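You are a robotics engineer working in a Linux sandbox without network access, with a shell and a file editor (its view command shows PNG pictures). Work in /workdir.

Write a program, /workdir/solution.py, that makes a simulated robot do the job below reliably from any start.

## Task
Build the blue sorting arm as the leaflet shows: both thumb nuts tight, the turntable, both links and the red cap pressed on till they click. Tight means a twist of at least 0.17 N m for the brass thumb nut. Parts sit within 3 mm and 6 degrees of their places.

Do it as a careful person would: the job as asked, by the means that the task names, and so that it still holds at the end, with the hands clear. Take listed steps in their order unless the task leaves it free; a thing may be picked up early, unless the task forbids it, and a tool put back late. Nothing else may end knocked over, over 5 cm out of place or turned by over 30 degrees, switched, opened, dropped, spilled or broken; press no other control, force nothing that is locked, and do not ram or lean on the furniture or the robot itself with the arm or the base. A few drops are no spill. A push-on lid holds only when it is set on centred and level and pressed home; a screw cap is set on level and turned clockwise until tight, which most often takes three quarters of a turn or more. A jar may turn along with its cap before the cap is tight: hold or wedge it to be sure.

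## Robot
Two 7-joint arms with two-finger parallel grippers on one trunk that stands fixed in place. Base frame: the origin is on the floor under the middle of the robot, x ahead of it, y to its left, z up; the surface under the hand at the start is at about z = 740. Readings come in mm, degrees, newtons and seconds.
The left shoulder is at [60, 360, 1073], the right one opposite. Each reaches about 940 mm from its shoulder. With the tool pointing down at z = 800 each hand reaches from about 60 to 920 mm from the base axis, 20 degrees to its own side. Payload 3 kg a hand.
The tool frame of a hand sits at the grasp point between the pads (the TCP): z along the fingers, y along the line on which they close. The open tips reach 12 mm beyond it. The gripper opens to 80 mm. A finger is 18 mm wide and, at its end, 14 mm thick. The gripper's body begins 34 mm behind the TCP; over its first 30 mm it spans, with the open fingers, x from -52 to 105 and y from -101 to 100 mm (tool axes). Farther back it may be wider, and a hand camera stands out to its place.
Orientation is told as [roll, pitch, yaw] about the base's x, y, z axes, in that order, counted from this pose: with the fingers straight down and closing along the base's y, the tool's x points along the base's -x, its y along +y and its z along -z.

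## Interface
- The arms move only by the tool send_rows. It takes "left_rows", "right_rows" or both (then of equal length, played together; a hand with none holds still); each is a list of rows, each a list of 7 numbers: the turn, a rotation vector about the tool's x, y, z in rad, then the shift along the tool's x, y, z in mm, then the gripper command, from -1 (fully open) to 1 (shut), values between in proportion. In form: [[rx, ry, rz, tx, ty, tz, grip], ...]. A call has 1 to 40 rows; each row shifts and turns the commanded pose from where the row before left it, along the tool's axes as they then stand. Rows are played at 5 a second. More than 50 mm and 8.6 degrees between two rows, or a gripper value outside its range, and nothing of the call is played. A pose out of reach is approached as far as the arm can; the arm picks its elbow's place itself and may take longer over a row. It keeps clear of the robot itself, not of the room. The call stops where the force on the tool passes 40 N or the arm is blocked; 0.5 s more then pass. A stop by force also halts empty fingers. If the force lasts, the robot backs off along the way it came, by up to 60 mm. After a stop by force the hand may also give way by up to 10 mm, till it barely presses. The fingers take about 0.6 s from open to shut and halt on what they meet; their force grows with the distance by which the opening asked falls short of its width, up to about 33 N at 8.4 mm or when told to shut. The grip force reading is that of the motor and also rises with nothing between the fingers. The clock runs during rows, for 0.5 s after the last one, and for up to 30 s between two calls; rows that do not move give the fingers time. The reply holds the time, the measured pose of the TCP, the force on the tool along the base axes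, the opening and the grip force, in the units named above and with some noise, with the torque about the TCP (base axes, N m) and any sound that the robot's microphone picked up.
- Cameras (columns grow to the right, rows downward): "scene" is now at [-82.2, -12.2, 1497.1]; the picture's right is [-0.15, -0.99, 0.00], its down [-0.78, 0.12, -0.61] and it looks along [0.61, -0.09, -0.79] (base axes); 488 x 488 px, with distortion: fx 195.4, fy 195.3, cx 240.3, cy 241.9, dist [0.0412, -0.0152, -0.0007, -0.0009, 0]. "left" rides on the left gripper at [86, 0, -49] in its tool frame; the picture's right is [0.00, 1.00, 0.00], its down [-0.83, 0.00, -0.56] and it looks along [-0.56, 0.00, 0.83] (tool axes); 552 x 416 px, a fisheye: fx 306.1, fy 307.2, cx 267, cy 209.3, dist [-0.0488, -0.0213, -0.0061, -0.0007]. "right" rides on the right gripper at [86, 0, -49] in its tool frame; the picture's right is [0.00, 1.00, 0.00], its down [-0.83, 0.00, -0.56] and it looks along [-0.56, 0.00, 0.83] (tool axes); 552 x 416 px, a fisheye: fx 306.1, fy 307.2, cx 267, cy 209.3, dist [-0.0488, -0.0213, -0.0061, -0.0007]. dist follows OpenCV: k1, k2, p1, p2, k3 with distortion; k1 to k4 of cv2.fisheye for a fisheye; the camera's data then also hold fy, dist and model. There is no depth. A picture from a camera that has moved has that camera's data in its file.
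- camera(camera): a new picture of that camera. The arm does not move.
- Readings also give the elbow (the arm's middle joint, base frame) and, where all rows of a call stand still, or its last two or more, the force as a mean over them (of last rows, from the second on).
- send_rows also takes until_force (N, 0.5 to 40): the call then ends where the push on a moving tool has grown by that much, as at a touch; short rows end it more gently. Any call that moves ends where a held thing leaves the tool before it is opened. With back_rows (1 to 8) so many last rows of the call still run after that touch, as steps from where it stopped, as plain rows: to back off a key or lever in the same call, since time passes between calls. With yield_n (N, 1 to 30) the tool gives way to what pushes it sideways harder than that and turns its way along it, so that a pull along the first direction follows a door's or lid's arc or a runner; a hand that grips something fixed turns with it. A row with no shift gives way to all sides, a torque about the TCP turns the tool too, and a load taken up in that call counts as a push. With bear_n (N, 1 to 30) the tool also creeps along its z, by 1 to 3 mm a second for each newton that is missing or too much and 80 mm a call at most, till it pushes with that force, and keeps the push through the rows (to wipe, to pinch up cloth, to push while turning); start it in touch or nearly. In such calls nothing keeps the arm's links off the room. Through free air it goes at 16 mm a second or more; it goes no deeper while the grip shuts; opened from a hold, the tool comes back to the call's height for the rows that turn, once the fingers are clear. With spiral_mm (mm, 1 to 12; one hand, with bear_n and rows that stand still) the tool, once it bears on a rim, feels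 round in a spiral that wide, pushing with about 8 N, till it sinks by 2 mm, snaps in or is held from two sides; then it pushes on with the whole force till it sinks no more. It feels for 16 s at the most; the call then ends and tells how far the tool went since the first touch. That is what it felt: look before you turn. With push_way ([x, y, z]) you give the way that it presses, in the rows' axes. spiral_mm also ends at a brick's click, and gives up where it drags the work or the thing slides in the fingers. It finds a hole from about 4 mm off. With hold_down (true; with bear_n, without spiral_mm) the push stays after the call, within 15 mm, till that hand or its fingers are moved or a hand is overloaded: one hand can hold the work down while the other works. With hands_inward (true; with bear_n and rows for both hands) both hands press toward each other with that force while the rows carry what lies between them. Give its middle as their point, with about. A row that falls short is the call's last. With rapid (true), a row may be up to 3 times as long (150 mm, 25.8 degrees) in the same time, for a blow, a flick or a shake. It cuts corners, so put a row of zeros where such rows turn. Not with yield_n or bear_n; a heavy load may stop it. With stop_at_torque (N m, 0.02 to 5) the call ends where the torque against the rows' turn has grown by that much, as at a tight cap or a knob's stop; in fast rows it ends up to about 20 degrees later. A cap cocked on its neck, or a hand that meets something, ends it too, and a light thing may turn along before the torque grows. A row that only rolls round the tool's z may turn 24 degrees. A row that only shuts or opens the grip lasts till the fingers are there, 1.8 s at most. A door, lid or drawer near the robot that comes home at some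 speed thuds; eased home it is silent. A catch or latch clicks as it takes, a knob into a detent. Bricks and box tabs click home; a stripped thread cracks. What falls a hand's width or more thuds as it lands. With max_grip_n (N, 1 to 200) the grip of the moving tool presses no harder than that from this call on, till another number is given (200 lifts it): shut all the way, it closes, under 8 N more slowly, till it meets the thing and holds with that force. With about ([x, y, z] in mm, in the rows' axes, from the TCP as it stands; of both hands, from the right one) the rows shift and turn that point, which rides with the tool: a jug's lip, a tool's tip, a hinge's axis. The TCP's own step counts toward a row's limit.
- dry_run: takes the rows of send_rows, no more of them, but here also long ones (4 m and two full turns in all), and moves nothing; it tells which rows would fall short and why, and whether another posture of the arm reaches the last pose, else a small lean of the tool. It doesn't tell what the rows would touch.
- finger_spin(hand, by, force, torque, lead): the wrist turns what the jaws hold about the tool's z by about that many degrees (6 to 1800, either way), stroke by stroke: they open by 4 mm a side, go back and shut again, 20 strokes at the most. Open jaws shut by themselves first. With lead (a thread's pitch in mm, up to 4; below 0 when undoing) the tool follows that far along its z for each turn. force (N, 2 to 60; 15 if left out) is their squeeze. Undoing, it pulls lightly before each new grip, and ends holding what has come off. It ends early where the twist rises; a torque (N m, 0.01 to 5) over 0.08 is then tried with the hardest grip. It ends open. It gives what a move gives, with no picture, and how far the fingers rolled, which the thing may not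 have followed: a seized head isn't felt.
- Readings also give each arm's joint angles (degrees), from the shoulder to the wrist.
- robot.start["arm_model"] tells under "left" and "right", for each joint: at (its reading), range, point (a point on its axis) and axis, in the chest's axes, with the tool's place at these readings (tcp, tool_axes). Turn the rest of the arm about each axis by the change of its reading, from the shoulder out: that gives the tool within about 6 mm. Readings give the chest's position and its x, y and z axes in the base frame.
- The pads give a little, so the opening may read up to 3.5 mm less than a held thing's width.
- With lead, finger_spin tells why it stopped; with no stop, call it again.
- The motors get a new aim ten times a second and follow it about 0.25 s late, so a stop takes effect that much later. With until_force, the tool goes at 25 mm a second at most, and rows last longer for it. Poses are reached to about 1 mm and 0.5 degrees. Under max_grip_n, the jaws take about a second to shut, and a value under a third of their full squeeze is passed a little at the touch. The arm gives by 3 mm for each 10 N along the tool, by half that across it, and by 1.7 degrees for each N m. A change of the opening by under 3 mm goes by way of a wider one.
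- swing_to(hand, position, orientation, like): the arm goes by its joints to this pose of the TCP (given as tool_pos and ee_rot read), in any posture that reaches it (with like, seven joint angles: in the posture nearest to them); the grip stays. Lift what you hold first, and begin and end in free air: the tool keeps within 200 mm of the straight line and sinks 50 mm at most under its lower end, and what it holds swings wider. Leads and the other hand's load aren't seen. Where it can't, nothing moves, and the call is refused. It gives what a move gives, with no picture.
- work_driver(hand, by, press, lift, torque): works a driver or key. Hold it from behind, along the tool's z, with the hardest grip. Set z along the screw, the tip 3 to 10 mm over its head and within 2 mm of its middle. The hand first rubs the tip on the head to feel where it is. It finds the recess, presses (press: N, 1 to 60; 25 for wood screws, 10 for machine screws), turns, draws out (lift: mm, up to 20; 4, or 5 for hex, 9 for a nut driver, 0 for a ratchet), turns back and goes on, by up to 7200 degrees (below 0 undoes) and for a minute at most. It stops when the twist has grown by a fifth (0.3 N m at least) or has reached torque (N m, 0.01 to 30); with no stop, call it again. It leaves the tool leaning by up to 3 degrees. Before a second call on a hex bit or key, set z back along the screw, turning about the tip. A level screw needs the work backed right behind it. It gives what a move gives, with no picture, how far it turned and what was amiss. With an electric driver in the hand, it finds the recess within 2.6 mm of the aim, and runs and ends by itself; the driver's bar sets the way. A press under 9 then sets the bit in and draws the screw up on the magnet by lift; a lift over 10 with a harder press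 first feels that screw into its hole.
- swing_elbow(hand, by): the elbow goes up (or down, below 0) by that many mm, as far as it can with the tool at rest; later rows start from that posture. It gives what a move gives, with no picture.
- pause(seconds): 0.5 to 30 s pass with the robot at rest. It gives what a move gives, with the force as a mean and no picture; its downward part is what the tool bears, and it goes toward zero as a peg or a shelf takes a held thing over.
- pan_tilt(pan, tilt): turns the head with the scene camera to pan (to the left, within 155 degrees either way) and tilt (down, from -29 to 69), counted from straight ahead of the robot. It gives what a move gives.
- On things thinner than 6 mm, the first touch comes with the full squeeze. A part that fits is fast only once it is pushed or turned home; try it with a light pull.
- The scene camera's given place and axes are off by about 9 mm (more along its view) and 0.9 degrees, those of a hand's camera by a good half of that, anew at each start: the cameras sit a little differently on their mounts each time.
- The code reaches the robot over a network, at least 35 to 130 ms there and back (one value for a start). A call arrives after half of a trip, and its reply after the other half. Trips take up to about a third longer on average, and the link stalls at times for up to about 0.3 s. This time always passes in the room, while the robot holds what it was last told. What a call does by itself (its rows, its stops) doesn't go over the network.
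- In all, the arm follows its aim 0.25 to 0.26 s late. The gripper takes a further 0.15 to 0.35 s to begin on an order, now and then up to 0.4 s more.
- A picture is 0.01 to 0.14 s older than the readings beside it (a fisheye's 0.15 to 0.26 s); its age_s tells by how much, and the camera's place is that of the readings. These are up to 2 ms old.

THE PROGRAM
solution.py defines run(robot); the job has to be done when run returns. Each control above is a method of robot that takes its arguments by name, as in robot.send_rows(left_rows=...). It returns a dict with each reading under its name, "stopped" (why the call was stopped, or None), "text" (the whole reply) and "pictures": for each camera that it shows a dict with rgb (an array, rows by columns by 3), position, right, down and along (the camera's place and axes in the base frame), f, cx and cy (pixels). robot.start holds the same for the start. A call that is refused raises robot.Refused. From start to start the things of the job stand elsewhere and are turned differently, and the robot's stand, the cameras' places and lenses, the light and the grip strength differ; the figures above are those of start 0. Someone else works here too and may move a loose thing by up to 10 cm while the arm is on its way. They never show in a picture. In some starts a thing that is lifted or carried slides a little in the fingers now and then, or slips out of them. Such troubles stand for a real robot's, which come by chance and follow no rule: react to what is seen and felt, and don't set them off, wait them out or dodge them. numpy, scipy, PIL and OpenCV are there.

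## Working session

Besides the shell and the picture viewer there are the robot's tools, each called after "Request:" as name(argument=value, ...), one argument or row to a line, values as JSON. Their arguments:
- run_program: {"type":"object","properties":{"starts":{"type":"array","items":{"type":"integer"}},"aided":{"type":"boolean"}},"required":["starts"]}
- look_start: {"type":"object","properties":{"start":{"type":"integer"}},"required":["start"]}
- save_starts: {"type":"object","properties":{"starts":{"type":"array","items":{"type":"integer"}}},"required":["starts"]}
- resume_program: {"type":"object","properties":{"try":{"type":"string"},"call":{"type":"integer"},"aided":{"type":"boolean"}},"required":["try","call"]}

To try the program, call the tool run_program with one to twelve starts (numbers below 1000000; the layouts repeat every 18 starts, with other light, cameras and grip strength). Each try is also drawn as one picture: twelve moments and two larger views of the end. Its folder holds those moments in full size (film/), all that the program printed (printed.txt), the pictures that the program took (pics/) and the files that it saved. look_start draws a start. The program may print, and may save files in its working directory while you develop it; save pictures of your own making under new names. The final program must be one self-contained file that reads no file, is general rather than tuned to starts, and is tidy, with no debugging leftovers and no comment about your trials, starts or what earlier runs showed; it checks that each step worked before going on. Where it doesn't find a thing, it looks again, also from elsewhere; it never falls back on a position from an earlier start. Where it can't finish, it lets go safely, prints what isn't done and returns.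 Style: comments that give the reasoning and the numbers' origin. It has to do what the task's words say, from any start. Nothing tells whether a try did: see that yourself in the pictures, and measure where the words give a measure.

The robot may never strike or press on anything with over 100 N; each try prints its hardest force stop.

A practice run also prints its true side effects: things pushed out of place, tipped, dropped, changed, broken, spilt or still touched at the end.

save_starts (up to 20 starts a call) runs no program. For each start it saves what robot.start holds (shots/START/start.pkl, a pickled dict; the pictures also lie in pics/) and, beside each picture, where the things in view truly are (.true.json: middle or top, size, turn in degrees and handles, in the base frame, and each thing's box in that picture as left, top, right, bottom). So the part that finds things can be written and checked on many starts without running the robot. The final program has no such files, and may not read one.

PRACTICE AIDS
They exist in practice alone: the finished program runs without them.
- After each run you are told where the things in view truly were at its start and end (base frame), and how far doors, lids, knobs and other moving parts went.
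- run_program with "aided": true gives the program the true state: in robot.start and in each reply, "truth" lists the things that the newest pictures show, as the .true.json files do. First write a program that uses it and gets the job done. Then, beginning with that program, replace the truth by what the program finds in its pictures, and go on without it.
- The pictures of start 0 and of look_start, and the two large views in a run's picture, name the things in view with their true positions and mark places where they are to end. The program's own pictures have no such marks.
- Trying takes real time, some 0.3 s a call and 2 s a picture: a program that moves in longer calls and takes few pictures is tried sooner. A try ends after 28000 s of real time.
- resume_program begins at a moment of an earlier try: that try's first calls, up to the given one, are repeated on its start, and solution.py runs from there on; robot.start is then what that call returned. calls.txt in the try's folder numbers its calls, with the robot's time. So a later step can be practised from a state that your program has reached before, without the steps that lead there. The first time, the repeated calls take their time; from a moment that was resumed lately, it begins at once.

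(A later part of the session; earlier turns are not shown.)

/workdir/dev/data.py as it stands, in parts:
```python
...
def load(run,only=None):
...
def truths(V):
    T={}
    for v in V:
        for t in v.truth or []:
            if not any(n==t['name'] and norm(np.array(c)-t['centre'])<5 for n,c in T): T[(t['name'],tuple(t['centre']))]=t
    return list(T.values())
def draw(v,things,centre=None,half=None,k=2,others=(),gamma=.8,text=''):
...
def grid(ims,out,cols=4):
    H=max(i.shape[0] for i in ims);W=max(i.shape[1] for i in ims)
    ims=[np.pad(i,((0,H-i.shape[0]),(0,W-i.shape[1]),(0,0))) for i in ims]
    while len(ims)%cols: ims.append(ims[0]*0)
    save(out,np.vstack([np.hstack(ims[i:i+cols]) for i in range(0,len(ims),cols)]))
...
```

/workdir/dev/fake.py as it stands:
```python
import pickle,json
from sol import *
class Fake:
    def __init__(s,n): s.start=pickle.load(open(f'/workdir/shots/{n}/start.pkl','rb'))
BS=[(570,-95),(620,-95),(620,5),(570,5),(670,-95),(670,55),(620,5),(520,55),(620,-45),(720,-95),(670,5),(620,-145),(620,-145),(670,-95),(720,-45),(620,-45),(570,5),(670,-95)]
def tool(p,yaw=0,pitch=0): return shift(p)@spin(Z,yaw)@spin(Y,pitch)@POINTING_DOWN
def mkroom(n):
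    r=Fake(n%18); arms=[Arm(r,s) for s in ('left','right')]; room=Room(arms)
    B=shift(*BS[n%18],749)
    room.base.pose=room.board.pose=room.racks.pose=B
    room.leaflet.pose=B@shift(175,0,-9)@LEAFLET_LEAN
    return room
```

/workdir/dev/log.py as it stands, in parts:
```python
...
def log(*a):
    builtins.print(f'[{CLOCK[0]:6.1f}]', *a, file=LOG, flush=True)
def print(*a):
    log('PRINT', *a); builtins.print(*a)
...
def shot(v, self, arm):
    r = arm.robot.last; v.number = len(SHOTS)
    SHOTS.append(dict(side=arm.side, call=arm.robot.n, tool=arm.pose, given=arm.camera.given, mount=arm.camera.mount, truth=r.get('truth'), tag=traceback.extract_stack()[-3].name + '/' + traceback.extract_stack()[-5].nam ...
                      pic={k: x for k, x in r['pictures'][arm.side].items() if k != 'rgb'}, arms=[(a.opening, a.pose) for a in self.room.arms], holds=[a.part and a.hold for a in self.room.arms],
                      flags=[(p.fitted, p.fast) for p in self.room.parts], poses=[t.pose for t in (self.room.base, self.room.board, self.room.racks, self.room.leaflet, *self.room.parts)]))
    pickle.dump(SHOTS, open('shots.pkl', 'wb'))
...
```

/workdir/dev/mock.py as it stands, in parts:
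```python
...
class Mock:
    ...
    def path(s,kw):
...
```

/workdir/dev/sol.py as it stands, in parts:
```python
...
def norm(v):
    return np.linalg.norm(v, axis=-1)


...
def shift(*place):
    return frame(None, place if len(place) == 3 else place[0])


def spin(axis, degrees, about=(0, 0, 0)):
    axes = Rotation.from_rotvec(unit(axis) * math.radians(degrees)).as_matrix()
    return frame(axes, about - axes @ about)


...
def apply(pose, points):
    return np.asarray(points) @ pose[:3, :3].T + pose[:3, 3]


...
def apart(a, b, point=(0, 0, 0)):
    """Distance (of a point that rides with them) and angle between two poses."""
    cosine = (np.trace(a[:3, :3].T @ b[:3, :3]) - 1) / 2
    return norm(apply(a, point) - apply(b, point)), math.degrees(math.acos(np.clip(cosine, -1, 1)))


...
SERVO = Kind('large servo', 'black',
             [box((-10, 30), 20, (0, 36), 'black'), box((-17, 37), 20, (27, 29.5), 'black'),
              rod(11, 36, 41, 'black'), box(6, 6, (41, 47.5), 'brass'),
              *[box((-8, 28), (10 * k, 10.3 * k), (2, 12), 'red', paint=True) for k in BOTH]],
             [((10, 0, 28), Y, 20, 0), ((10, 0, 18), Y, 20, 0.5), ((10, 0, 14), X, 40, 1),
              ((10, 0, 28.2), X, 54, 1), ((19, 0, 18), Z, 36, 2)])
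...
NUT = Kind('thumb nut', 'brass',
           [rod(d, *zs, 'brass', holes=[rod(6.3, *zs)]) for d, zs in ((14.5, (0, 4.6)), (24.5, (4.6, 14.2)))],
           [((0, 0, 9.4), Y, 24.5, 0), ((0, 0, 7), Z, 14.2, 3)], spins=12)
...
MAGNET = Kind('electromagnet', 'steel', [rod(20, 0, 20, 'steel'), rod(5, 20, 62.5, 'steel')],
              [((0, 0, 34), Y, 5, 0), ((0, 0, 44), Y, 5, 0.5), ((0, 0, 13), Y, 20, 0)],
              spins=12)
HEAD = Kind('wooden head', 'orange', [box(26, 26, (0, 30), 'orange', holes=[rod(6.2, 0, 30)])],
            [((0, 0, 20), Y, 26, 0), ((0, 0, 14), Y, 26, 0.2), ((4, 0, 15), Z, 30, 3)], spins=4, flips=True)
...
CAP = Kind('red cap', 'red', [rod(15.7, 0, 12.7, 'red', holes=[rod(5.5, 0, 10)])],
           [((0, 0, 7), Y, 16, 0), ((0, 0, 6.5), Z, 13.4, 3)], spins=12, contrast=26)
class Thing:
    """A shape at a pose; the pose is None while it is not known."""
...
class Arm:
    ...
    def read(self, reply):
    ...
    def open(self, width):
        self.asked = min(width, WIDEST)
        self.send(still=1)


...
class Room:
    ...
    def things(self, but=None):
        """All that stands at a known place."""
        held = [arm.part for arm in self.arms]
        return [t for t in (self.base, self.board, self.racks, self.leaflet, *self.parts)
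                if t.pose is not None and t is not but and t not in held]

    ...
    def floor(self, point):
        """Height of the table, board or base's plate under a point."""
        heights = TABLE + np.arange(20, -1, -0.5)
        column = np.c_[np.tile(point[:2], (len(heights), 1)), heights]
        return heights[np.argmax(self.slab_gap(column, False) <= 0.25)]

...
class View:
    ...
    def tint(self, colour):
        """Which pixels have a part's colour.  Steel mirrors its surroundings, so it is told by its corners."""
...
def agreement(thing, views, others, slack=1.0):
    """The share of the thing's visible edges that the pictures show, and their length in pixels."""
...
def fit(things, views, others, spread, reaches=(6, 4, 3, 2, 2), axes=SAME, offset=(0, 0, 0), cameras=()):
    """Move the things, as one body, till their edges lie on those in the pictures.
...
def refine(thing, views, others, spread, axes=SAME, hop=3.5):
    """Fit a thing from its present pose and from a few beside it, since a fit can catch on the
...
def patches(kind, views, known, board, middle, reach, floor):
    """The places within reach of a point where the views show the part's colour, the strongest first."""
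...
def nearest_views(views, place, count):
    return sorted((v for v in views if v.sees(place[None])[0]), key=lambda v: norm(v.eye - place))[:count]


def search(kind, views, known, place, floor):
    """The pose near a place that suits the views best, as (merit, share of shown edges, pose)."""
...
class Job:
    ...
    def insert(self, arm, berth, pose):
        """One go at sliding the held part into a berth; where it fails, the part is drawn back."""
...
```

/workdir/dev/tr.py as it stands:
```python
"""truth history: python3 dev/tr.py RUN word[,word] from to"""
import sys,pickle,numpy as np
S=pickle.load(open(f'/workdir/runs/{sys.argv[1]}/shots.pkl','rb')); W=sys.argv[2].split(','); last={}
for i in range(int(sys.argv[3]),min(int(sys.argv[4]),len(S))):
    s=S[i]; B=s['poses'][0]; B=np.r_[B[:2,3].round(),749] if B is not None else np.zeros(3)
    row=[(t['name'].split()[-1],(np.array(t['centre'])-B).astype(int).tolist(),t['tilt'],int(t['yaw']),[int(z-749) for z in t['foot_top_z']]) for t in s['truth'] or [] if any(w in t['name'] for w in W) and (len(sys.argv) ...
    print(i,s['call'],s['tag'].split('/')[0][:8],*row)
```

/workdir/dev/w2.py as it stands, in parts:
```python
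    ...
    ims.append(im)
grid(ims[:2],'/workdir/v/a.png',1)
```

```bash
cd /workdir; grep -B16 -A12 "no clear way there" runs/028_start25/log.txt | cut -c1-170 | sed 's/  */ /g'; echo; grep -B14 -A14 "did not come tight" runs/028_start28/log.txt | cut -c1-170 | sed 's/  */ /g'; echo; grep -B8 "stopped on its way" runs/028_start22/log.txt | cut -c1-170 | sed 's/  */ /g'
```

```text
[ 386.8] taken o 22.5 miss [ 0.1 -0. -0.4 0. 0.1 0. ]
[ 391.7] hold v54 [0.7] change [-0.4 0.1 0.9 0.3 -1.5 -0.3] err [ 0.1 -0.1 -0.4] tilt 2/0 yaw -30/263
[ 391.7] seat at [519.7 111.1 804. 0. 0. -30. ] tilt 45 #242
[ 395.6] #244 {'until_force': 3} [526.2 107.6 820.8] F [ 0. -0.5 0.1] o 22.5 stopped in row 7 (right hand): touch 
[ 395.6] seated short 0.0 [-0.1 0. 0. -0.1 0. 0.1]
[ 411.0] verify v56 True 0.81 [ 0.7 0.4 6.5 -0.2 -0.8 0. ] err [-0. 0.3 0.2] tilt 1/0 yaw 0/263 base [519.7 54.9 0.3]
[ 488.4] #262 {'by': 1080} [519.7 110.9 816.2] F [-0.1 0.9 -0.1] o 37.6 1070.0
[ 552.5] #263 {'by': 1080} [519.8 112. 813.6] F [ 1.2 0.2 -0.5] o 35.5 900.0
[ 586.8] #264 {'by': 1080} [518.5 112.4 813.6] F [-0.5 -0.3 0. ] o 35.5 the twist at the wrist rose to the torque asked for 185.0
[ 594.5] verify v59 True 0.83 [ 0.3 -0.8 -1. -0.9 -0.3 0. ] err [ 0.3 -1. -1.4] tilt 1/0 yaw 1/238 base [518.8 55.7 0.6]
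[ 594.5] == right thumb nut #271
[ 600.0] measure v61 right thumb nut True 0.79 [310.7 313.9 743. 0. 21.4 152.4] err [0.4 0.1 0.6] tilt 21/21 yaw 152/85
[ 600.0] take right w 24.5 tcp [-0. 0. 20.9] tilt 21 yaw 121 cost 3.4 home
[ 609.0] swing right True [ 8. -11. 6. 129. -4. 65. -25.] 
[ 611.5] swing right True [ 42. 21. 3. 102. -14. 62. -28.] 
[ 611.5] swing right False [ 76. 53. 1. 75. -25. 59. -32.] 
[ 611.5] PRINT right thumb nut: the right hand has no clear way there
[ 611.5] == right thumb nut #284
[ 622.3] measure v63 right thumb nut True 0.74 [310.5 314.3 742.5 -0. 21.2 153.7] err [0.2 0.4 0.1] tilt 21/21 yaw 154/85
[ 622.3] take right w 24.5 tcp [ 3. -0. 20.5] tilt 19 yaw 97 cost 3.9 home
[ 642.2] taken o 23.3 miss [ 0. 0. -0.4 -0. 0.1 0. ]
[ 646.2] hold v65 [0.66] change [ 0.3 -0.1 0.3 -1. 0.9 0.3] err [-0.1 0.1 0.6] tilt 2/3 yaw -119/50
[ 646.2] seat at [ 519.4 -0.3 804. 0. 0. -119.4] tilt 15 #307
[ 654.6] #313 {'until_force': 3} [517.8 -3. 824.7] F [ 0.1 -0.1 0.6] o 22.5 stopped in row 6 (right hand): touch 
[ 654.6] seated short 0.2 [ 0.3 0.2 0.2 -0.1 0. -0.1]
[ 665.0] verify v67 True 0.73 [-0. -0.6 6.2 -0.8 0.7 0. ] err [-0.7 -0.9 -0.3] tilt 1/0 yaw 0/40 base [518.8 55.6 0.5]
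[ 743.5] #329 {'by': 1080} [519.6 -0.1 815.9] F [ 0. -0.1 -0.6] o 38.9 1080.0
[ 807.5] #330 {'by': 1080} [519.6 -0.2 814.8] F [-0.1 -0.9 -0.2] o 37.4 910.0
[ 833.6] #331 {'by': 1080} [519.6 -0.7 814.1] F [-0.3 -0.3 -0.2] o 35.7 the twist at the wrist rose to the torque asked for 150.0

[ 432.0] #180 {'by': 1080} [668.9 61.8 813.4] F [0.7 0.2 0.8] o 37.8 the twist at the wrist rose to the torque asked for 209.0
[ 439.0] verify v35 True 0.78 [-0.1 0.6 -0.1 0.8 0. -0. ] err [-1. 0.4 -0.6] tilt 1/0 yaw 1/137 base [668.8 5.9 0.6]
[ 439.0] == right thumb nut #187
[ 452.5] measure v37 right thumb nut True 0.74 [574.4 412.1 740. 0. 0. -53.9] err [0.4 0.1 0.1] tilt 0/0 yaw -54/62
[ 452.5] take left w 24.5 tcp [-0. 0. 13.4] tilt 0 yaw -54 cost 0.9 home
[ 465.9] taken o 22.8 miss [ 0.8 -0. -0.2 0. 0.2 -0. ]
[ 470.5] hold v39 [0.91] change [ 0.2 0.3 -0.2 0.3 0.9 -0. ] err [0.6 0.1 0.1] tilt 1/0 yaw -89/24
[ 470.5] seat at [669.3 -50.1 804. 0. 0. -89.4] tilt 0 #210
[ 479.1] #216 {'until_force': 3} [669.3 -50.6 817.2] F [ 1.9 -0.7 -2.3] o 22.8 stopped in row 7 (left hand): touch 
[ 479.1] seated short 0.1 [-0.3 0.3 0.1 -0.2 -0.2 0.2]
[ 488.6] verify v41 True 0.85 [ 0.4 -0.6 6.1 -1.9 -0.1 0. ] err [ 0.4 0.1 -0.5] tilt 2/0 yaw 0/24 base [668.7 6.4 0.4]
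[ 559.2] #231 {'by': 1080} [669.3 -50.4 813.8] F [-0.3 0. 0.2] o 35.6 1060.0
[ 618.7] #232 {'by': 1080} [668.7 -50.6 810.6] F [0.2 0.2 0.5] o 35.6 890.0
[ 638.8] #233 {'by': np.float64(108.00000000002456)} [668.6 -50.7 810.4] F [0.4 0.7 0. ] o 36.1 108.0
[ 641.2] PRINT right thumb nut: it did not come tight
[ 641.2] == right thumb nut #234
[ 645.9] measure v44 right thumb nut True 0.49 [668.9 -51.6 797.8 -0. 1.4 123.8] err [-0.2 -0.5 -0.1] tilt 1/0 yaw 124/124
[ 672.3] #247 {'by': np.float64(684.0000000000327)} [669.3 -50.7 812.8] F [ 0. -0.1 0.2] o 37.7 the twist at the wrist rose to the torque asked for 108.0
[ 679.7] verify v47 True 0.86 [ 0.8 -0.1 0.8 -0.3 -0.4 0. ] err [-0. 0.6 0.5] tilt 1/0 yaw -0/4 base [668.3 5.6 -0. ]
[ 679.7] == turntable #254
[ 692.3] measure v49 turntable True 0.74 [ 520. -140.1 749.6 0. 0.1 -180. ] err [ 0. -0.1 0.6] tilt 0/0 yaw -180/0
[ 692.3] take right w 56.0 tcp [ 0. 0. 13.] tilt 0 yaw 90 cost 1.2 home
[ 706.1] taken o 55.5 miss [-0.1 -0. 0.6 0. 0.1 -0. ]
[ 709.6] hold v51 [0.73] change [-0. 0.2 -0. 0.1 -0.2 -0. ] err [-0.3 0.4 0.1] tilt 0/0 yaw -180/0
[ 709.6] seat at [668.4 6.4 799. 0. 0. 179.1] tilt 0 #276
[ 711.5] #277 {'until_force': 4} [668.7 6.7 825.5] F [ 0. 0.1 -0.2] o 55.5 stopped in row 6 (right hand): touch 
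[ 712.6] #278 {'until_force': 3} [668.9 6.7 825. ] F [-0.2 0. 0.4] o 55.5 stopped in row 3 (right hand): touch 
[ 714.0] #279 {'bear_n': 6} [668.8 7. 823. ] F [-0.2 -1.2 4.3] o 55.5 
[ 715.5] #280 {'until_force': 3} [669.1 6.9 818.9] F [-0.1 0.3 -0.4] o 55.5 stopped in row 4 (right hand): touch 

[1330.5] dry right hand would fall short: row 15, 16, 17, 18, 19 (row 15: the arm would meet the other arm; short by 9.0 mm and 0.0 degrees; no clear posture reach
[1330.5] dry right hand would fall short: row 17, 18, 19, 20, 21 (row 17: the arm would meet the other arm; short by 21.0 mm and 0.0 degrees; no clear posture reac
[1330.5] dry right hand would fall short: row 19, 20, 21, 22, 23 (row 19: the arm would meet the other arm; short by 5.0 mm and 0.0 degrees; no clear posture reach
[1335.1] swing right True [ 21. 5. 7. 124. -17. 17. 21.] 
[1335.1] dry right hand would fall short: row 1, 2, 3, 4, 5 (row 1: the arm would meet the other arm; short by 9.0 mm and 0.0 degrees; no clear posture reaches the
[1336.5] lag right 6 [77.8 12.1] [ 12. 11. 14. 123. -1. 13. -1.]
[1337.5] lag right 2 [78.1 12.1] [ 12. 11. 14. 123. -1. 13. -1.]
[1338.5] lag right 2 [78.1 12.1] [ 12. 11. 14. 123. -1. 13. -1.]
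[1338.5] PRINT left link: the right hand was stopped on its way (out of reach)
```

```bash
cd /workdir; for n in 21 26; do grep -A200 "== large servo" runs/028_start$n/log.txt | sed '/== side plate/,$d;/== right side/,$d' | grep -vE "swing|dry|measure v|take " | cut -c1-190 | sed 's/  */ /g' | head -42; python3 dev/tr.py 028_start$n large,clamp,nut 16 50 | awk 'NR%3==0' | cut -c1-220; done
```

```text
[ 108.5] == large servo #64
[ 131.3] taken o 19.7 miss [-0.3 -0. -0.1 0. 0.3 0. ]
[ 136.9] hold v18 [0.64] change [-1. 0. 0.2 -0.6 -2. -0.7] err [-0.7 0.3 -0.9] tilt 2/0 yaw 1/0
[ 136.9] seat at [569.7 5.3 757. -0. 0. 0. ] tilt 0 #81
[ 142.1] #84 {'until_force': 3} [581.2 4.7 799.3] F [-0.3 0.5 0.1] o 19.7 stopped in row 5 (right hand): touch 
[ 143.6] #85 {'bear_n': 6} [581.3 4.7 799.3] F [-1.3 -0.5 7. ] o 19.7 
[ 148.1] #86 {'bear_n': 6, 'spiral_mm': 3} [580.3 4.4 786.2] F [-0.1 -1.3 0.8] o 19.7 stopped in row 4 (right hand): it sank and bears again, or is held fro 
[ 148.1] seated short -0.9 [-1.5 -0.2 -0.5 1.5 2.1 1.4]
[ 159.6] verify v20 True 0.73 [ 0.5 -0. -0.6 -0.1 0.4 0.1] err [ 0.1 0.2 -1.7] tilt 0/0 yaw 0/0 base [569.5 5.1 0.1]
[ 159.6] == clamp plate #95
[ 197.2] taken o 35.7 miss [ 0.1 0. -0.1 0. -0.1 -0. ]
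[ 201.3] hold v24 [0.8] change [-0.3 0. -1. -0.3 -0.6 -0.1] err [ 0.2 0.2 -0.7] tilt 1/0 yaw -180/0
[ 201.3] seat at [ 569.5 5.1 793. 0. 0. -179.9] tilt 0 #122
[ 210.8] #128 {'until_force': 3} [569.2 5.6 814.2] F [ 1.1 -0.6 0.3] o 35.7 stopped in row 8 (right hand): touch 
[ 212.3] #129 {'bear_n': 6} [569.6 5.6 807.1] F [0.6 0.1 5.1] o 35.7 
[ 212.3] seated short 1.2 [-0.2 -0.5 1.2 0.4 0. -0.2]
[ 225.2] verify v26 True 0.76 [-0.2 0.5 1.9 -1.7 0.1 -0.1] err [ 0.7 -0.5 -0.5] tilt 2/2 yaw -0/0 base [569.8 5. -0. ]
[ 225.2] == left thumb nut #140
[ 256.7] taken o 24.1 miss [-0.3 -0. -0. 0. 0.1 0. ]
[ 259.4] hold v30 [0.85] change [ 0.7 0.2 -1.1 0. 0.5 -0. ] err [-0. 1.3 -0.2] tilt 0/0 yaw 90/217
[ 259.4] seat at [569.9 60.9 804. 0. -0. 90. ] tilt 0 #160
[ 264.3] #163 {'until_force': 3} [570.1 60.8 823.9] F [0.4 0.7 0.4] o 24.4 stopped in row 4 (left hand): touch 
[ 265.7] #164 {'bear_n': 6} [570.1 61.3 818.4] F [-2.5 4.2 2.3] o 23.9 
[ 265.7] seated short 0.1 [ 0.8 -0.4 0.1 0.3 0.1 -0.1]
[ 274.6] verify v32 True 0.85 [ 0.2 0.5 6.5 0.4 1.3 -0. ] err [-0.1 0.7 -0.1] tilt 1/0 yaw 0/215 base [569.7 5.3 0.1]
[ 352.2] #184 {'by': 1080} [569.4 61.6 815.3] F [-0.2 0.1 0.4] o 37.7 1070.0
[ 411.8] #185 {'by': 1080} [569.1 61.7 814.4] F [0.4 1. 1.1] o 35.6 900.0
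[ 434.4] #186 {'by': 1080} [569.2 61.8 814.4] F [-0.1 0.3 -0.2] o 35.6 the twist at the wrist rose to the torque asked for 71.0
[ 442.6] verify v35 True 0.85 [ 0.7 0. 0.4 -1.2 -1.5 0. ] err [ 0.3 -0.5 -0.2] tilt 2/0 yaw 0/-61 base [569.2 5.5 0.3]
[ 442.6] == right thumb nut #193
[ 456.3] shown red cap 0.25 180
[ 466.6] taken o 24.4 miss [ 0.8 0. -0.8 0. -0.1 -0. ]
[ 480.1] hold v40 [0.77, 0.77, 0.77] change [ 0.4 0.5 -0.4 0. 4.5 -0. ] err [ 0.4 0.6 -0.3] tilt 4/4 yaw 120/216
[ 480.1] seat at [569.5 -50.7 804. 0. 0. 120.3] tilt 15 #217
[ 488.6] #222 {'until_force': 3} [568.6 -49.8 825.4] F [ 1.4 -0.5 0.7] o 24.4 stopped in row 4 (left hand): touch 
[ 490.0] #223 {'bear_n': 6} [569.2 -50. 819.4] F [1.6 1.1 5.3] o 24.4 
[ 490.0] seated short -0.9 [-0.5 -0.6 -0.9 -0.2 0.1 -0.1]
[ 504.0] verify v42 True 0.87 [ 0.2 0.1 6.5 1.3 1.8 -0. ] err [-0.5 0.8 -0.4] tilt 2/0 yaw 0/217 base [569. 6. 0.2]
[ 577.9] #242 {'by': 1080} [568.8 -51.2 815.3] F [-0.3 0.2 -0.3] o 37.7 1070.0
[ 597.8] #243 {'by': 1080} [568.8 -51.1 815.5] F [-0.4 0.5 -0.1] o 35.8 the twist at the wrist rose to the torque asked for 1.0
[ 606.3] verify v45 True 0.88 [ 0.7 -0.4 3.7 -1.2 -0.9 0. ] err [ 0.1 0. -0.2] tilt 1/0 yaw -0/250 base [568.8 5.4 -0.1]
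[ 606.3] == turntable #250
18 81 measure_ ('servo', [10, 0, 70], 0, -90, [46, 94])
21 102 look ('servo', [11, 0, 32], 0, -90, [8, 55])
24 122 measure_ ('servo', [11, 0, 32], 0, -90, [8, 55]) ('plate', [0, 1, 92], 0, -90, [89, 94])
27 145 look ('servo', [10, 0, 32], 0, -90, [8, 55]) ('plate', [-1, 1, 48], 2, -90, [44, 53])
30 160 measure_ ('servo', [10, 0, 32], 0, -90, [8, 55]) ('plate', [-1, 1, 48], 2, -90, [44, 53]) ('nut', [0, 56, 95], 0, 127, [88, 102])
33 176 reach_fo ('servo', [10, 0, 32], 0, -90, [8, 55]) ('plate', [-1, 1, 48], 2, -90, [44, 53]) ('nut', [0, 56, 62], 0, 125, [55, 69])
36 198 look ('servo', [11, 1, 32], 0, -89, [8, 55]) ('plate', [0, 1, 48], 2, -90, [44, 52]) ('nut', [0, 57, 56], 0, -151, [49, 63])
39 212 measure_ ('servo', [11, 1, 32], 0, -89, [8, 55]) ('plate', [0, 1, 48], 2, -90, [44, 52]) ('nut', [-1, -55, 96], 4, 126, [88, 104]) ('nut', [0, 57, 56], 0, -151, [49, 63])
42 236 look ('servo', [11, 0, 32], 0, -89, [8, 55]) ('plate', [0, 1, 48], 2, -90, [44, 52]) ('nut', [1, -56, 62], 0, 127, [55, 69]) ('nut', [0, 56, 56], 0, -152, [49, 63])
45 250 look ('servo', [10, -1, 32], 0, -90, [8, 55]) ('plate', [-1, -1, 48], 2, -90, [44, 52]) ('nut', [0, -57, 59], 0, 160, [52, 66]) ('nut', [0, 55, 56], 0, -152, [49, 63])
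48 263 reach_fo ('servo', [10, 0, 32], 0, -90, [8, 55]) ('plate', [-1, 0, 48], 2, -90, [44, 52]) ('nut', [0, -56, 59], 0, 160, [52, 66]) ('nut', [0, 56, 56], 0, -152, [49, 63])
[ 107.3] == large servo #66
[ 137.7] taken o 19.7 miss [-0.5 0. -1. 0. 0.2 0. ]
[ 143.0] hold v20 [0.73] change [-0.5 0. -1.2 0.3 -2.7 0. ] err [ 0.6 -0.3 0.3] tilt 3/0 yaw -0/0
[ 143.0] seat at [619.8 -44.8 757. -0. 0. -0. ] tilt 0 #88
[ 146.5] #90 {'until_force': 3} [630.5 -44.9 797.6] F [-0.5 0.8 -0.3] o 19.7 stopped in row 4 (left hand): touch 
[ 147.8] #91 {'bear_n': 6} [629.9 -44.9 787.8] F [-1.1 0.8 -0.6] o 19.7 
[ 149.0] #92 {'until_force': 3} [629.9 -44.9 786.9] F [ 0.3 1.4 -0.1] o 19.7 stopped in row 3 (left hand): touch 
[ 150.4] #93 {'bear_n': 6} [629.8 -45.1 785.5] F [-0.7 1.5 7. ] o 19.7 
[ 150.4] seated short 0.7 [-0.7 -0.3 0.7 0. 0.3 -0.3]
[ 165.6] verify v22 True 0.77 [ 0.3 -1.2 0.6 -1.9 -0. 0.1] err [ 0. -0.2 -0.5] tilt 2/0 yaw 0/0 base [619.8 -44.8 -0. ]
[ 165.6] == clamp plate #106
[ 186.6] taken o 35.6 miss [-0.3 -0. -0.3 0. 0. 0. ]
[ 190.2] hold v26 [0.85] change [-0.1 0.1 -0.2 -0.1 -0. -0.2] err [ 0.1 -0.2 -0.9] tilt 0/1 yaw -180/0
[ 190.2] seat at [619.7 -44.8 793. 0. 0. 180. ] tilt 0 #124
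[ 196.5] #128 {'until_force': 3} [619.4 -44.9 818.1] F [ 1.5 0.2 -0.2] o 35.6 stopped in row 6 (left hand): touch 
[ 197.8] #129 {'bear_n': 6} [619.1 -44.7 809.3] F [1.8 0.7 2. ] o 35.6 
[ 199.2] #130 {'until_force': 3} [619.2 -44.7 807.5] F [ 1.7 -0.5 0.9] o 35.6 stopped in row 4 (left hand): touch 
[ 199.2] seated short 1.0 [0.4 0.3 1. 0.1 0.1 0.3]
[ 208.5] verify v28 True 0.84 [-0.2 -0.2 2.2 1.6 -0.2 -0. ] err [ 0. 0.1 -0.3] tilt 2/2 yaw 0/0 base [619.3 -44.7 0.1]
[ 208.5] == left thumb nut #139
[ 235.0] taken o 24.0 miss [-0.5 -0. 0.5 0. -0. 0. ]
[ 237.8] hold v32 [0.84] change [ 0.1 0. -0.5 0.3 -0. 0. ] err [ 0.2 0.1 -0.7] tilt 1/0 yaw -90/-9
[ 237.8] seat at [619.2 11.3 804. 0. 0. -89.9] tilt 0 #158
[ 243.0] #161 {'until_force': 3} [619.5 11.1 821. ] F [ 0. 0.5 -1.5] o 24.0 stopped in row 7 (right hand): touch 
[ 243.0] seated short -0.4 [-0.1 0.3 -0.4 -0.1 -0.1 -0.2]
[ 253.9] verify v34 True 0.80 [ 1.2 -0.1 6.6 -0.9 -2.1 0. ] err [ 0.7 -1. -0.2] tilt 2/0 yaw 0/-10 base [619.1 -45. 0.2]
[ 329.1] #182 {'by': 1080} [619.2 11.7 814.6] F [-0.4 0.7 0.5] o 35.5 1050.0
[ 390.8] #183 {'by': 1080} [619.4 11.6 813.2] F [ 0.3 0.1 -0.3] o 35.5 900.0
[ 425.9] #184 {'by': np.float64(1044.0000000000327)} [619.2 11.9 812.7] F [0.4 0.3 0.1] o 35.5 the twist at the wrist rose to the torque asked for 223.0
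[ 432.0] verify v37 True 0.88 [ 0.4 0.2 0.9 -0.6 -1.2 0. ] err [ 0.4 -0.5 -0. ] tilt 1/0 yaw 0/-33 base [619.5 -44.8 0.2]
[ 432.0] == right thumb nut #191
[ 463.7] taken o 24.0 miss [ 0.3 0. 0.5 -0. -0. -0. ]
[ 467.9] hold v41 [0.79] change [ 0.8 0. -0.2 -0. 0.5 0. ] err [ 0.3 0.1 -0.3] tilt 1/1 yaw -120/245
[ 467.9] seat at [ 619.6 -100.8 804. 0. 0. -119.8] tilt 0 #213
[ 475.5] #218 {'until_force': 3} [620.1 -99.9 817.6] F [-0.5 0.5 -0.3] o 24.0 stopped in row 7 (right hand): touch 
[ 475.5] seated short -0.1 [ 0.1 -0. -0.1 0.2 -0. 0.2]
[ 483.3] verify v43 True 0.79 [ 0.1 -0.6 7. -1.2 0.9 0. ] err [-0.3 -1. 0. ] tilt 1/0 yaw -0/246 base [619.7 -44.5 -0. ]
[ 560.3] #237 {'by': 1080} [ 619.7 -100.6 817.1] F [-1.1 0.3 0.9] o 37.4 1070.0
[ 622.1] #238 {'by': 1080} [ 619.5 -100.7 816.1] F [ 0.1 0.1 -0.2] o 35.5 900.0
[ 657.2] #239 {'by': 1080} [ 619.3 -100.8 815.1] F [ 0.3 0.5 -0.2] o 35.6 the twist at the wrist rose to the torque asked for 223.0
[ 663.6] verify v46 True 0.85 [ 0.2 -0.3 0.5 -1.1 0.4 0. ] err [-0. 0.1 -0.6] tilt 1/0 yaw -0/220 base [618.8 -44.8 0. ]
[ 663.6] == turntable #246
18 76 look ('nut', [108, 37, 7], 0, -141, [0, 14])
21 103 look ('servo', [10, 0, 32], 0, -90, [8, 55]) ('nut', [108, 37, 7], 0, -141, [0, 14])
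24 112 look ('servo', [10, 0, 32], 0, -90, [8, 55]) ('nut', [108, 37, 7], 0, -141, [0, 14])
27 136 look ('servo', [10, 0, 32], 0, -90, [8, 55]) ('plate', [-1, 0, 48], 2, -90, [44, 53]) ('nut', [108, 37, 7], 0, -141, [0, 14])
30 145 look ('servo', [11, 0, 32], 0, -90, [8, 55]) ('plate', [0, 0, 48], 2, -90, [44, 53]) ('nut', [109, 37, 7], 0, -141, [0, 14])
33 167 look ('servo', [10, 0, 32], 0, -90, [8, 55]) ('plate', [0, 0, 48], 2, -90, [44, 53]) ('nut', [0, 57, 62], 0, -100, [55, 69])
36 188 look ('servo', [10, 0, 32], 0, -90, [8, 55]) ('plate', [0, 0, 47], 0, -90, [44, 49]) ('nut', [0, 57, 56], 0, -123, [49, 63])
39 199 look ('servo', [9, 0, 32], 0, -90, [8, 55]) ('plate', [-1, 0, 47], 0, -90, [44, 49]) ('nut', [-1, 57, 56], 0, -123, [49, 63])
42 224 look ('servo', [9, 0, 32], 0, -90, [8, 55]) ('plate', [-1, 0, 47], 0, -90, [44, 49]) ('nut', [0, -55, 62], 0, 156, [55, 69]) ('nut', [-1, 57, 56], 0, -123, [49, 63])
45 243 look ('servo', [9, 0, 32], 0, -90, [8, 55]) ('plate', [-1, 0, 47], 0, -90, [44, 49]) ('nut', [-1, -56, 56], 0, 130, [49, 63]) ('nut', [-1, 56, 56], 0, -123, [49, 63])
48 252 look ('servo', [10, 0, 32], 0, -90, [8, 55]) ('plate', [0, 0, 47], 0, -90, [44, 49]) ('nut', [0, -56, 56], 0, 130, [49, 63]) ('nut', [0, 56, 56], 0, -123, [49, 63])
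```

```bash
cd /workdir; grep -B4 -A6 "servo: it is not to be seen" runs/028_start22/log.txt | grep -v swing | cut -c1-170 | sed 's/  */ /g'; echo; grep -B4 -A8 "right small servo is not where" runs/028_start34/log.txt | grep -v swing| cut -c1-170 | sed 's/  */ /g'; for n in 25 34; do echo; grep -E "large servo" runs/028_start$n/log.txt | cut -c1-170 | sed 's/  */ /g' | head; done; grep -B3 -A3 "moved since" runs/028_start33/log.txt | cut -c1-170 | sed 's/  */ /g'; grep -h "measure v.*False" runs/028*/log.txt | grep -v forearm | cut -c1-100
```

```text
[ 906.8] seated short 0.7 [-0.8 0.5 0.7 0. -0. 0.3]
[ 922.5] verify v71 True 0.79 [-1.3 0.1 0.9 -0.2 1. 0.5] err [ 0.5 -0.1 0.8] tilt 1/90 yaw -180/90 base [668.6 -95.6 -0.2]
[ 922.5] == left small servo #403
[ 932.5] measure v73 left small servo False 0.29 None 
[ 932.5] PRINT left small servo: it is not to be seen
[ 932.5] == left small servo #411
[ 932.5] find [('left small servo', array([650.2, 198.5, 764.3]))]
[ 958.3] measure v78 left small servo True 0.67 [583.7 180.2 749.7 -0.1 0.3 -4.7] err [-1. -0.3 1. ] tilt 0/90 yaw -5/265
[ 963.5] measure v80 left small servo True 0.62 [584. 180.3 749.7 0.3 -0.1 -4.3] err [-0.8 -0.3 1. ] tilt 0/90 yaw -4/265
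[ 963.5] take left w 13.0 tcp [ 0. -17. 22.] tilt 0 yaw -94 cost 2.1 home
[ 984.3] taken o 12.7 miss [-0.1 0. 0.6 0. 0.3 -0. ]

[ 271.9] == left thumb nut #176
[ 281.5] measure v44 left thumb nut True 0.88 [ 486.8 163.6 749. 0. 0. -155.5] err [-0.2 0.6 0.1] tilt 0/0 yaw -156/116
[ 281.5] take left w 24.5 tcp [-0. 0. 13.4] tilt 0 yaw -66 cost 0.9 home
[ 286.2] shown right small servo 0.04 788
[ 286.2] PRINT left thumb nut: the right small servo is not where it was
[ 286.2] == left thumb nut #187
[ 286.2] find [('right small servo', array([550.1, 218.4, 763.4]))]
[ 314.2] measure v50 right small servo True 0.76 [494. 267.8 749. 0. 0. 167.8] err [-0.6 0.3 0.3] tilt 0/90 yaw 168/78
[ 319.9] measure v52 left thumb nut True 0.92 [ 486.6 163.1 749. 0. 0. -126.8] err [-0.4 0.1 0.1] tilt 0/0 yaw -127/116
[ 319.9] take left w 24.5 tcp [-0. -0. 13.4] tilt 0 yaw -67 cost 0.9 home
[ 337.2] taken o 24.5 miss [ 0.7 -0. -0.1 0. -0.1 0. ]
[ 339.9] hold v54 [0.78] change [ 0.9 0.1 -0.5 -0.1 0.6 0. ] err [-0. 1.1 1.2] tilt 0/0 yaw -90/93
[ 339.9] seat at [569.6 61. 804. 0. -0. -90. ] tilt 0 #220

[ 92.0] measure v14 large servo False 0.32 None 
[ 111.0] find [('large servo', array([333.5, -8.3, 767.1]))]
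[ 156.4] measure v23 large servo False 0.37 None 
[ 162.0] measure v25 large servo False 0.38 None 
[ 167.4] measure v27 large servo False 0.35 None 
[ 214.0] measure v33 large servo True 0.66 [433.4 421. 750. -90. -0. -31.2] err [0.3 0.1 0. ] tilt 90/90 yaw -31/122
[ 214.0] large servo [433.4 421. 750. -90. -0. -31.2]
[ 214.0] == large servo #127
[ 220.3] measure v35 large servo True 0.69 [433.3 420.2 750. -90. 0. -30.6] err [ 0. -0.4 -0. ] tilt 90/90 yaw -31/122
[ 250.5] == large servo #149

[ 91.1] measure v14 large servo False 0.57 None 
[ 97.9] find [('large servo', array([343.3, 66.5, 760.1]))]
[ 127.2] measure v21 large servo False 0.37 None 
[ 133.2] measure v23 large servo False 0.39 None 
[ 167.8] measure v29 large servo True 0.75 [437.8 382.4 740. 0. -0. 117.7] err [ 0.2 0.3 -0.3] tilt 0/0 yaw 118/117
[ 167.8] large servo [437.8 382.4 740. 0. -0. 117.7]
[ 167.8] == large servo #107
[ 173.9] measure v31 large servo True 0.62 [439.2 383.3 739.6 -2.7 -0.3 117.1] err [ 0.7 0.6 -0.6] tilt 3/0 yaw 117/117
[ 971.7] == left link #467
[ 979.8] measure v87 left link True 0.76 [693.2 140.2 748.7 0.3 1.3 -0.2] err [-0.9 -0.1 -0.4] tilt 1/90 yaw -0/270
[ 979.8] take left w 6.0 tcp [ 0. 0. 60.] tilt 1 yaw -0 cost 1.8 home
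[ 981.9] PRINT left link: it has moved since it was measured
[ 981.9] == left link #476
[ 988.1] measure v90 left link True 0.79 [695.4 140.7 748.9 0.2 -0.4 0. ] err [ 0.1 0.6 -0.1] tilt 0/90 yaw 0/270
[ 988.1] take left w 6.0 tcp [ 0. 0. 60.] tilt 0 yaw 0 cost 1.8 home
[ 932.5]   measure v73 left small servo False 0.29 None 
[  92.0]   measure v14 large servo False 0.32 None 
[ 156.4]   measure v23 large servo False 0.37 None 
[ 162.0]   measure v25 large servo False 0.38 None 
[ 167.4]   measure v27 large servo False 0.35 None 
[  91.1]   measure v14 large servo False 0.57 None 
[ 127.2]   measure v21 large servo False 0.37 None 
[ 133.2]   measure v23 large servo False 0.39 None 
```

```bash
cd /workdir/dev; export OMP_NUM_THREADS=1 OPENBLAS_NUM_THREADS=1; cat > /tmp/a.py <<'E'
import sys,re; sys.path.insert(0,'/workdir/dev')
from data import *
ims=[]
for n in (24,25,34):
    V=load(f'028_start{n}',range(15)); 
    S=V[14].shot
    for v in V[:15]:
        v.camera.mount=next(w.shot['mount'] for w in V[14::-1] if w.side==v.side) if v.side==V[14].side else pickle.load(open(f'/workdir/runs/028_start{n}/shots.pkl','rb'))[-1 if 0 else 0]['mount']
    SS=pickle.load(open(f'/workdir/runs/028_start{n}/shots.pkl','rb'))
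    for v in V[:15]: v.camera.mount=next(s['mount'] for s in SS[::-1] if s['side']==v.side)
    views=V[:13]; print([v.tag for v in views])
    room=Room([]); 
    for t,p in zip((room.base,room.board,room.racks,room.leaflet,*room.parts),V[14].poses): t.pose=p
    part=room.parts[0]; part.pose=None
    t=[t for t in truths(views) if 'large' in t['name']][0]; print(n,t['centre'])
    for p in room.parts:
        if p.kind in (MAGNET,NUT,HEAD,CAP): p.pose=None
    known=room.things(part)
    for place in patches(SERVO,views,known,room.board.pose,room.board.middle,520,749):
        m,s,p=search(SERVO,views,known,place,room.floor(place)); print('   ',place.round(),round(m) if p is not None else m,round(s,2))
    for v in nearest_views(views,np.array(t['centre']),3):
        ims.append(draw(v,[],t['centre'],60,2,text=str(n)))
        w=type('W',(),dict(rgb=np.dstack([v.tint('black')*255]*3).astype(np.uint8),project=v.project,number=v.number))
        ims.append(draw(w,[],t['centre'],60,2))
grid(ims,'/workdir/v/a.png',6)
E
python3 /tmp/a.py
```

```text
['overviews/g', 'overviews/survey', 'overviews/survey', 'look/g', 'look/g', 'look/g', 'look/g', 'overviews/survey', 'overviews/survey', 'look/g', 'look/g', 'look/g', 'look/g']
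24 [399.0, 9.0, 764.0]
    [ 377. -147.  758.] 114 0.55
    [ 377. -183.  758.] -inf 0
    [ 377. -219.  758.] -inf 0
    [ 381. -115.  758.] 193 0.62
    [381. 193. 758.] -88 0.37
    [ 373. -251.  758.] 110 0.56
    [377. -83. 758.] 383 0.78
['overviews/g', 'overviews/survey', 'overviews/survey', 'look/g', 'look/g', 'look/g', 'look/g', 'overviews/survey', 'overviews/survey', 'look/g', 'look/g', 'look/g', 'look/g']
25 [454.0, 436.0, 750.0]
    [281. -73. 758.] -76 0.37
    [ 277. -105.  758.] -102 0.31
    [285. -41. 758.] 26 0.47
    [281. 255. 758.] 11 0.46
    [285.  55. 758.] 46 0.5
    [277. 287. 758.] 38 0.54
    [289.  -9. 758.] 56 0.5
['overviews/g', 'overviews/survey', 'overviews/survey', 'look/g', 'look/g', 'look/g', 'look/g', 'overviews/survey', 'overviews/survey', 'look/g', 'look/g', 'look/g', 'look/g']
34 [433.0, 391.0, 764.0]
    [327. 205. 758.] -33 0.4
    [327. 241. 758.] -18 0.42
    [331. 173. 758.] -81 0.35
    [327. 365. 758.] -inf 0
    [331.  81. 758.] 113 0.57
    [323. 273. 758.] -57 0.37
    [ 331. -227.  758.] -59 0.38
```

View /workdir/v/a.png

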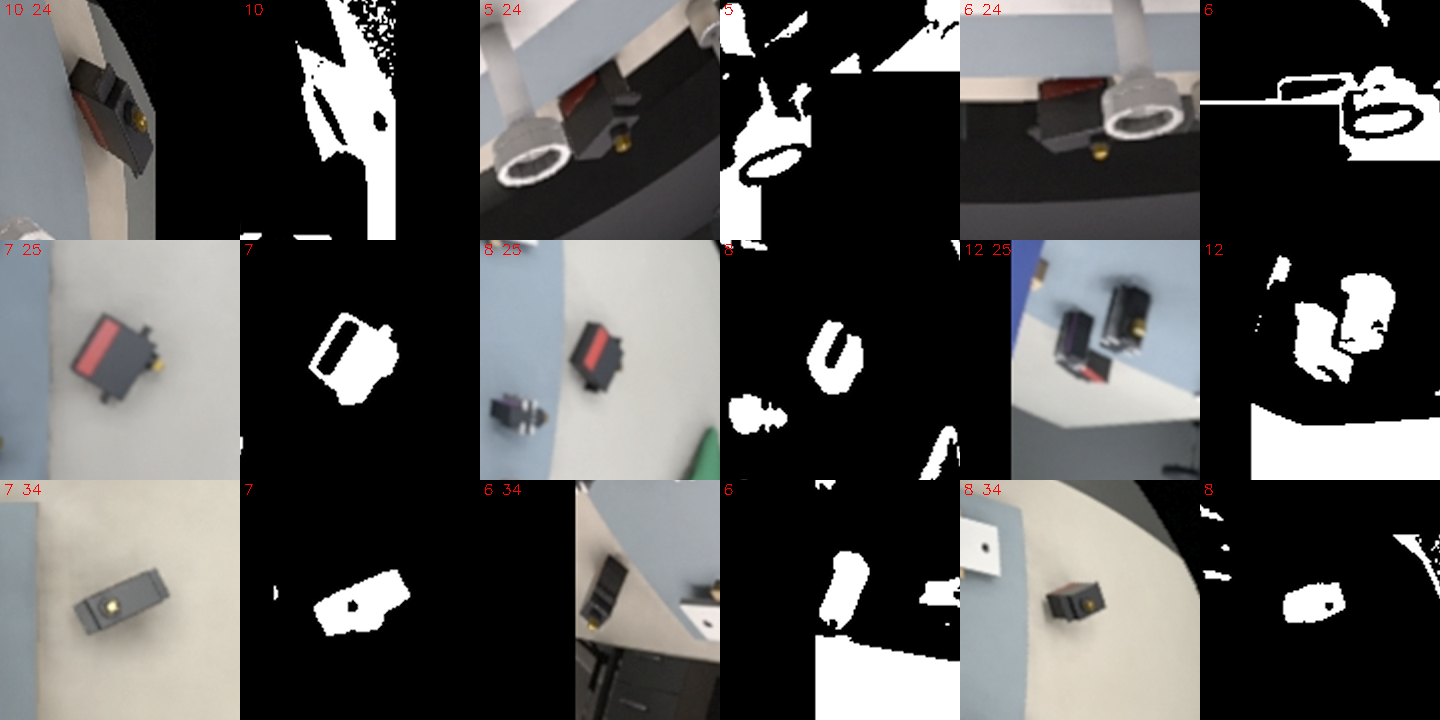

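```bash
cd /workdir/dev; export OMP_NUM_THREADS=1 OPENBLAS_NUM_THREADS=1; cat > h1.py <<'E'
"""hold pictures: narrow fit against slid hypotheses"""
import sys,re; sys.path.insert(0,'/workdir/dev')
from data import *
WORDS = {'large servo': 'large servo', 'clamp plate': 'clamp', 'thumb nut': 'nut', 'turntable': 'turntable', 'side plate': 'side', 'small servo': 'small', 'bridge': 'bridge', 'link': 'link', 'electromagnet': 'electro', 'wooden head': 'head', 'forearm': 'forearm', 'red cap': 'cap'}
def cases(pattern):
    for d in sorted(glob.glob('/workdir/runs/'+pattern)):
        SS=pickle.load(open(d+'/shots.pkl','rb')); L=open(d+'/log.txt').read().splitlines(); name=None; idx=[]; fresh=False
        for l in L:
            if '] == ' in l: name=l.split('== ')[1].split(' #')[0]
            if ' taken ' in l: fresh=True
            if 'hold v' in l and fresh:
                i=int(re.search(r'hold v(\d+)',l)[1]); fresh=False
                j=i if SS[i]['tag'].startswith('measure_hold') else i-1
                idx.append((name,j,i))
        V=load(d.split('/')[-1],[k for _,j,i in idx for k in (j,i)])
        for name,j,i in idx:
            v=V[j]; room=Room([])
            for t,p in zip((room.base,room.board,room.racks,room.leaflet,*room.parts),v.poses): t.pose=p
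            for w in V[j:i+1]: w.camera.mount=w.shot['mount']
            part=next(p for p in room.parts if p.name==name); hold=v.shot['holds'][v.side=='right']
            ts=[t for t in v.truth if WORDS[part.kind.name] in t['name']]
            gripped=v.tool@hold
            if not ts: continue
            t=min(ts,key=lambda t:norm(apply(gripped,part.shape.middle)-t['centre']))
            yield d[-11:],name,part,V[j:i+1],room.things(part),gripped,t
if __name__=='__main__':
  for d,name,part,views,known,gripped,t in cases(sys.argv[1]):
    v=views[0]; part.pose=gripped; t0=time.time()
    share=refine(part,[v],known,(1.5,0.3,1.5,1,3,1),v.tool); e0=part.middle-t['centre']; m0=agreement(part,[v],known)
    closing,spread,found=v.tool[:3,1],(3,0.4,3,1.5,6,1.5),[]
    for turn,sunk in itertools.product((0,-13,13),(4,8,12,16,21)):
        trial=Thing(part.shape,shift(sunk*(closing*closing[2]-Z))@spin(closing,turn,v.tool[:3,3])@gripped)
        fit([trial],[v],known,spread,(7,5,3,2),v.tool)
        found.append((agreement(trial,[v],known),trial))
    m1,trial=max(found,key=lambda f:f[0][0]); e1=trial.middle-t['centre']; dist=apart(trial.pose,gripped,part.kind.centre)
    print(d,v.number,name,'| %.2f %4.0f'%m0,e0.round(1),'| %.2f %4.0f'%m1,e1.round(1),np.round(dist),'FLAG' if m1[0]>m0[0]+.03 and dist[0]>3 else '','BAD' if norm(e0)>2.5 else '','%.1f'%(time.time()-t0),flush=True)
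E
(python3 h1.py '028_start2*' > /tmp/h1a.txt &  python3 h1.py '028_start3*' > /tmp/h1b.txt; wait); cat /tmp/h1a.txt /tmp/h1b.txt > /tmp/h1.txt; wc -l /tmp/h1.txt; grep -E "FLAG|BAD" /tmp/h1.txt | sed 's/  */ /g'
```

```text
226 /tmp/h1.txt
028_start22 88 bridge | 0.40 1448 [ 0.2 -0.2 6.1] | 0.76 1450 [0.4 0.5 0.4] [5. 1.] FLAG BAD 0.3
028_start22 101 left link | 0.85 496 [0.5 0.2 8. ] | 0.95 626 [-0. 0.3 0.5] [7. 1.] FLAG BAD 0.2
028_start23 80 right side plate | 0.74 373 [ 0.2 -0.4 -0.2] | 0.82 508 [ 0.2 -1.1 -5. ] [6. 1.] FLAG 0.2
028_start23 104 right small servo | 0.72 257 [ 1. -1.5 -2.4] | 0.59 306 [ 0.9 -1.6 -1.2] [ 2. 10.] BAD 0.2
028_start25 98 left small servo | 0.19 1235 [-0.9 7.7 18.9] | 0.35 956 [-0.2 5.8 -4.7] [23. 16.] FLAG BAD 0.3
028_start25 151 right link | 0.89 669 [ 0.3 -0.3 10.9] | 0.91 732 [ 0.2 -0.4 1.5] [9. 2.] BAD 0.2
028_start26 86 right link | 0.95 579 [ 0.2 0. -2.9] | 0.93 580 [ 0.5 -0. -4.6] [2. 3.] BAD 0.2
028_start28 103 left link | 0.81 581 [-0. 0.6 10.4] | 0.92 574 [-0.5 0.5 0.2] [11. 1.] FLAG BAD 0.2
028_start28 127 left link | 0.94 477 [1. 0.1 6.6] | 0.91 548 [0.1 0.1 1.2] [5. 3.] BAD 0.2
028_start28 194 red cap | 0.81 201 [-0.4 0. 1.1] | 0.90 161 [ 2.4 -1.6 -2.9] [ 5. 16.] FLAG 0.1
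028_start29 143 left link | 0.91 701 [-0.8 -0.1 4.9] | 0.92 777 [-2.1 -0.1 -0.6] [6. 3.] BAD 0.2
028_start34 140 left link | 0.80 569 [ 0.4 -0.2 4.9] | 0.82 535 [ 0.3 -0.5 0.4] [5. 2.] BAD 0.2
028_start35 78 left small servo | 0.72 1357 [0.4 2.1 1.7] | 0.65 1464 [ 0.4 2.2 -1.4] [3. 8.] BAD 0.5
```

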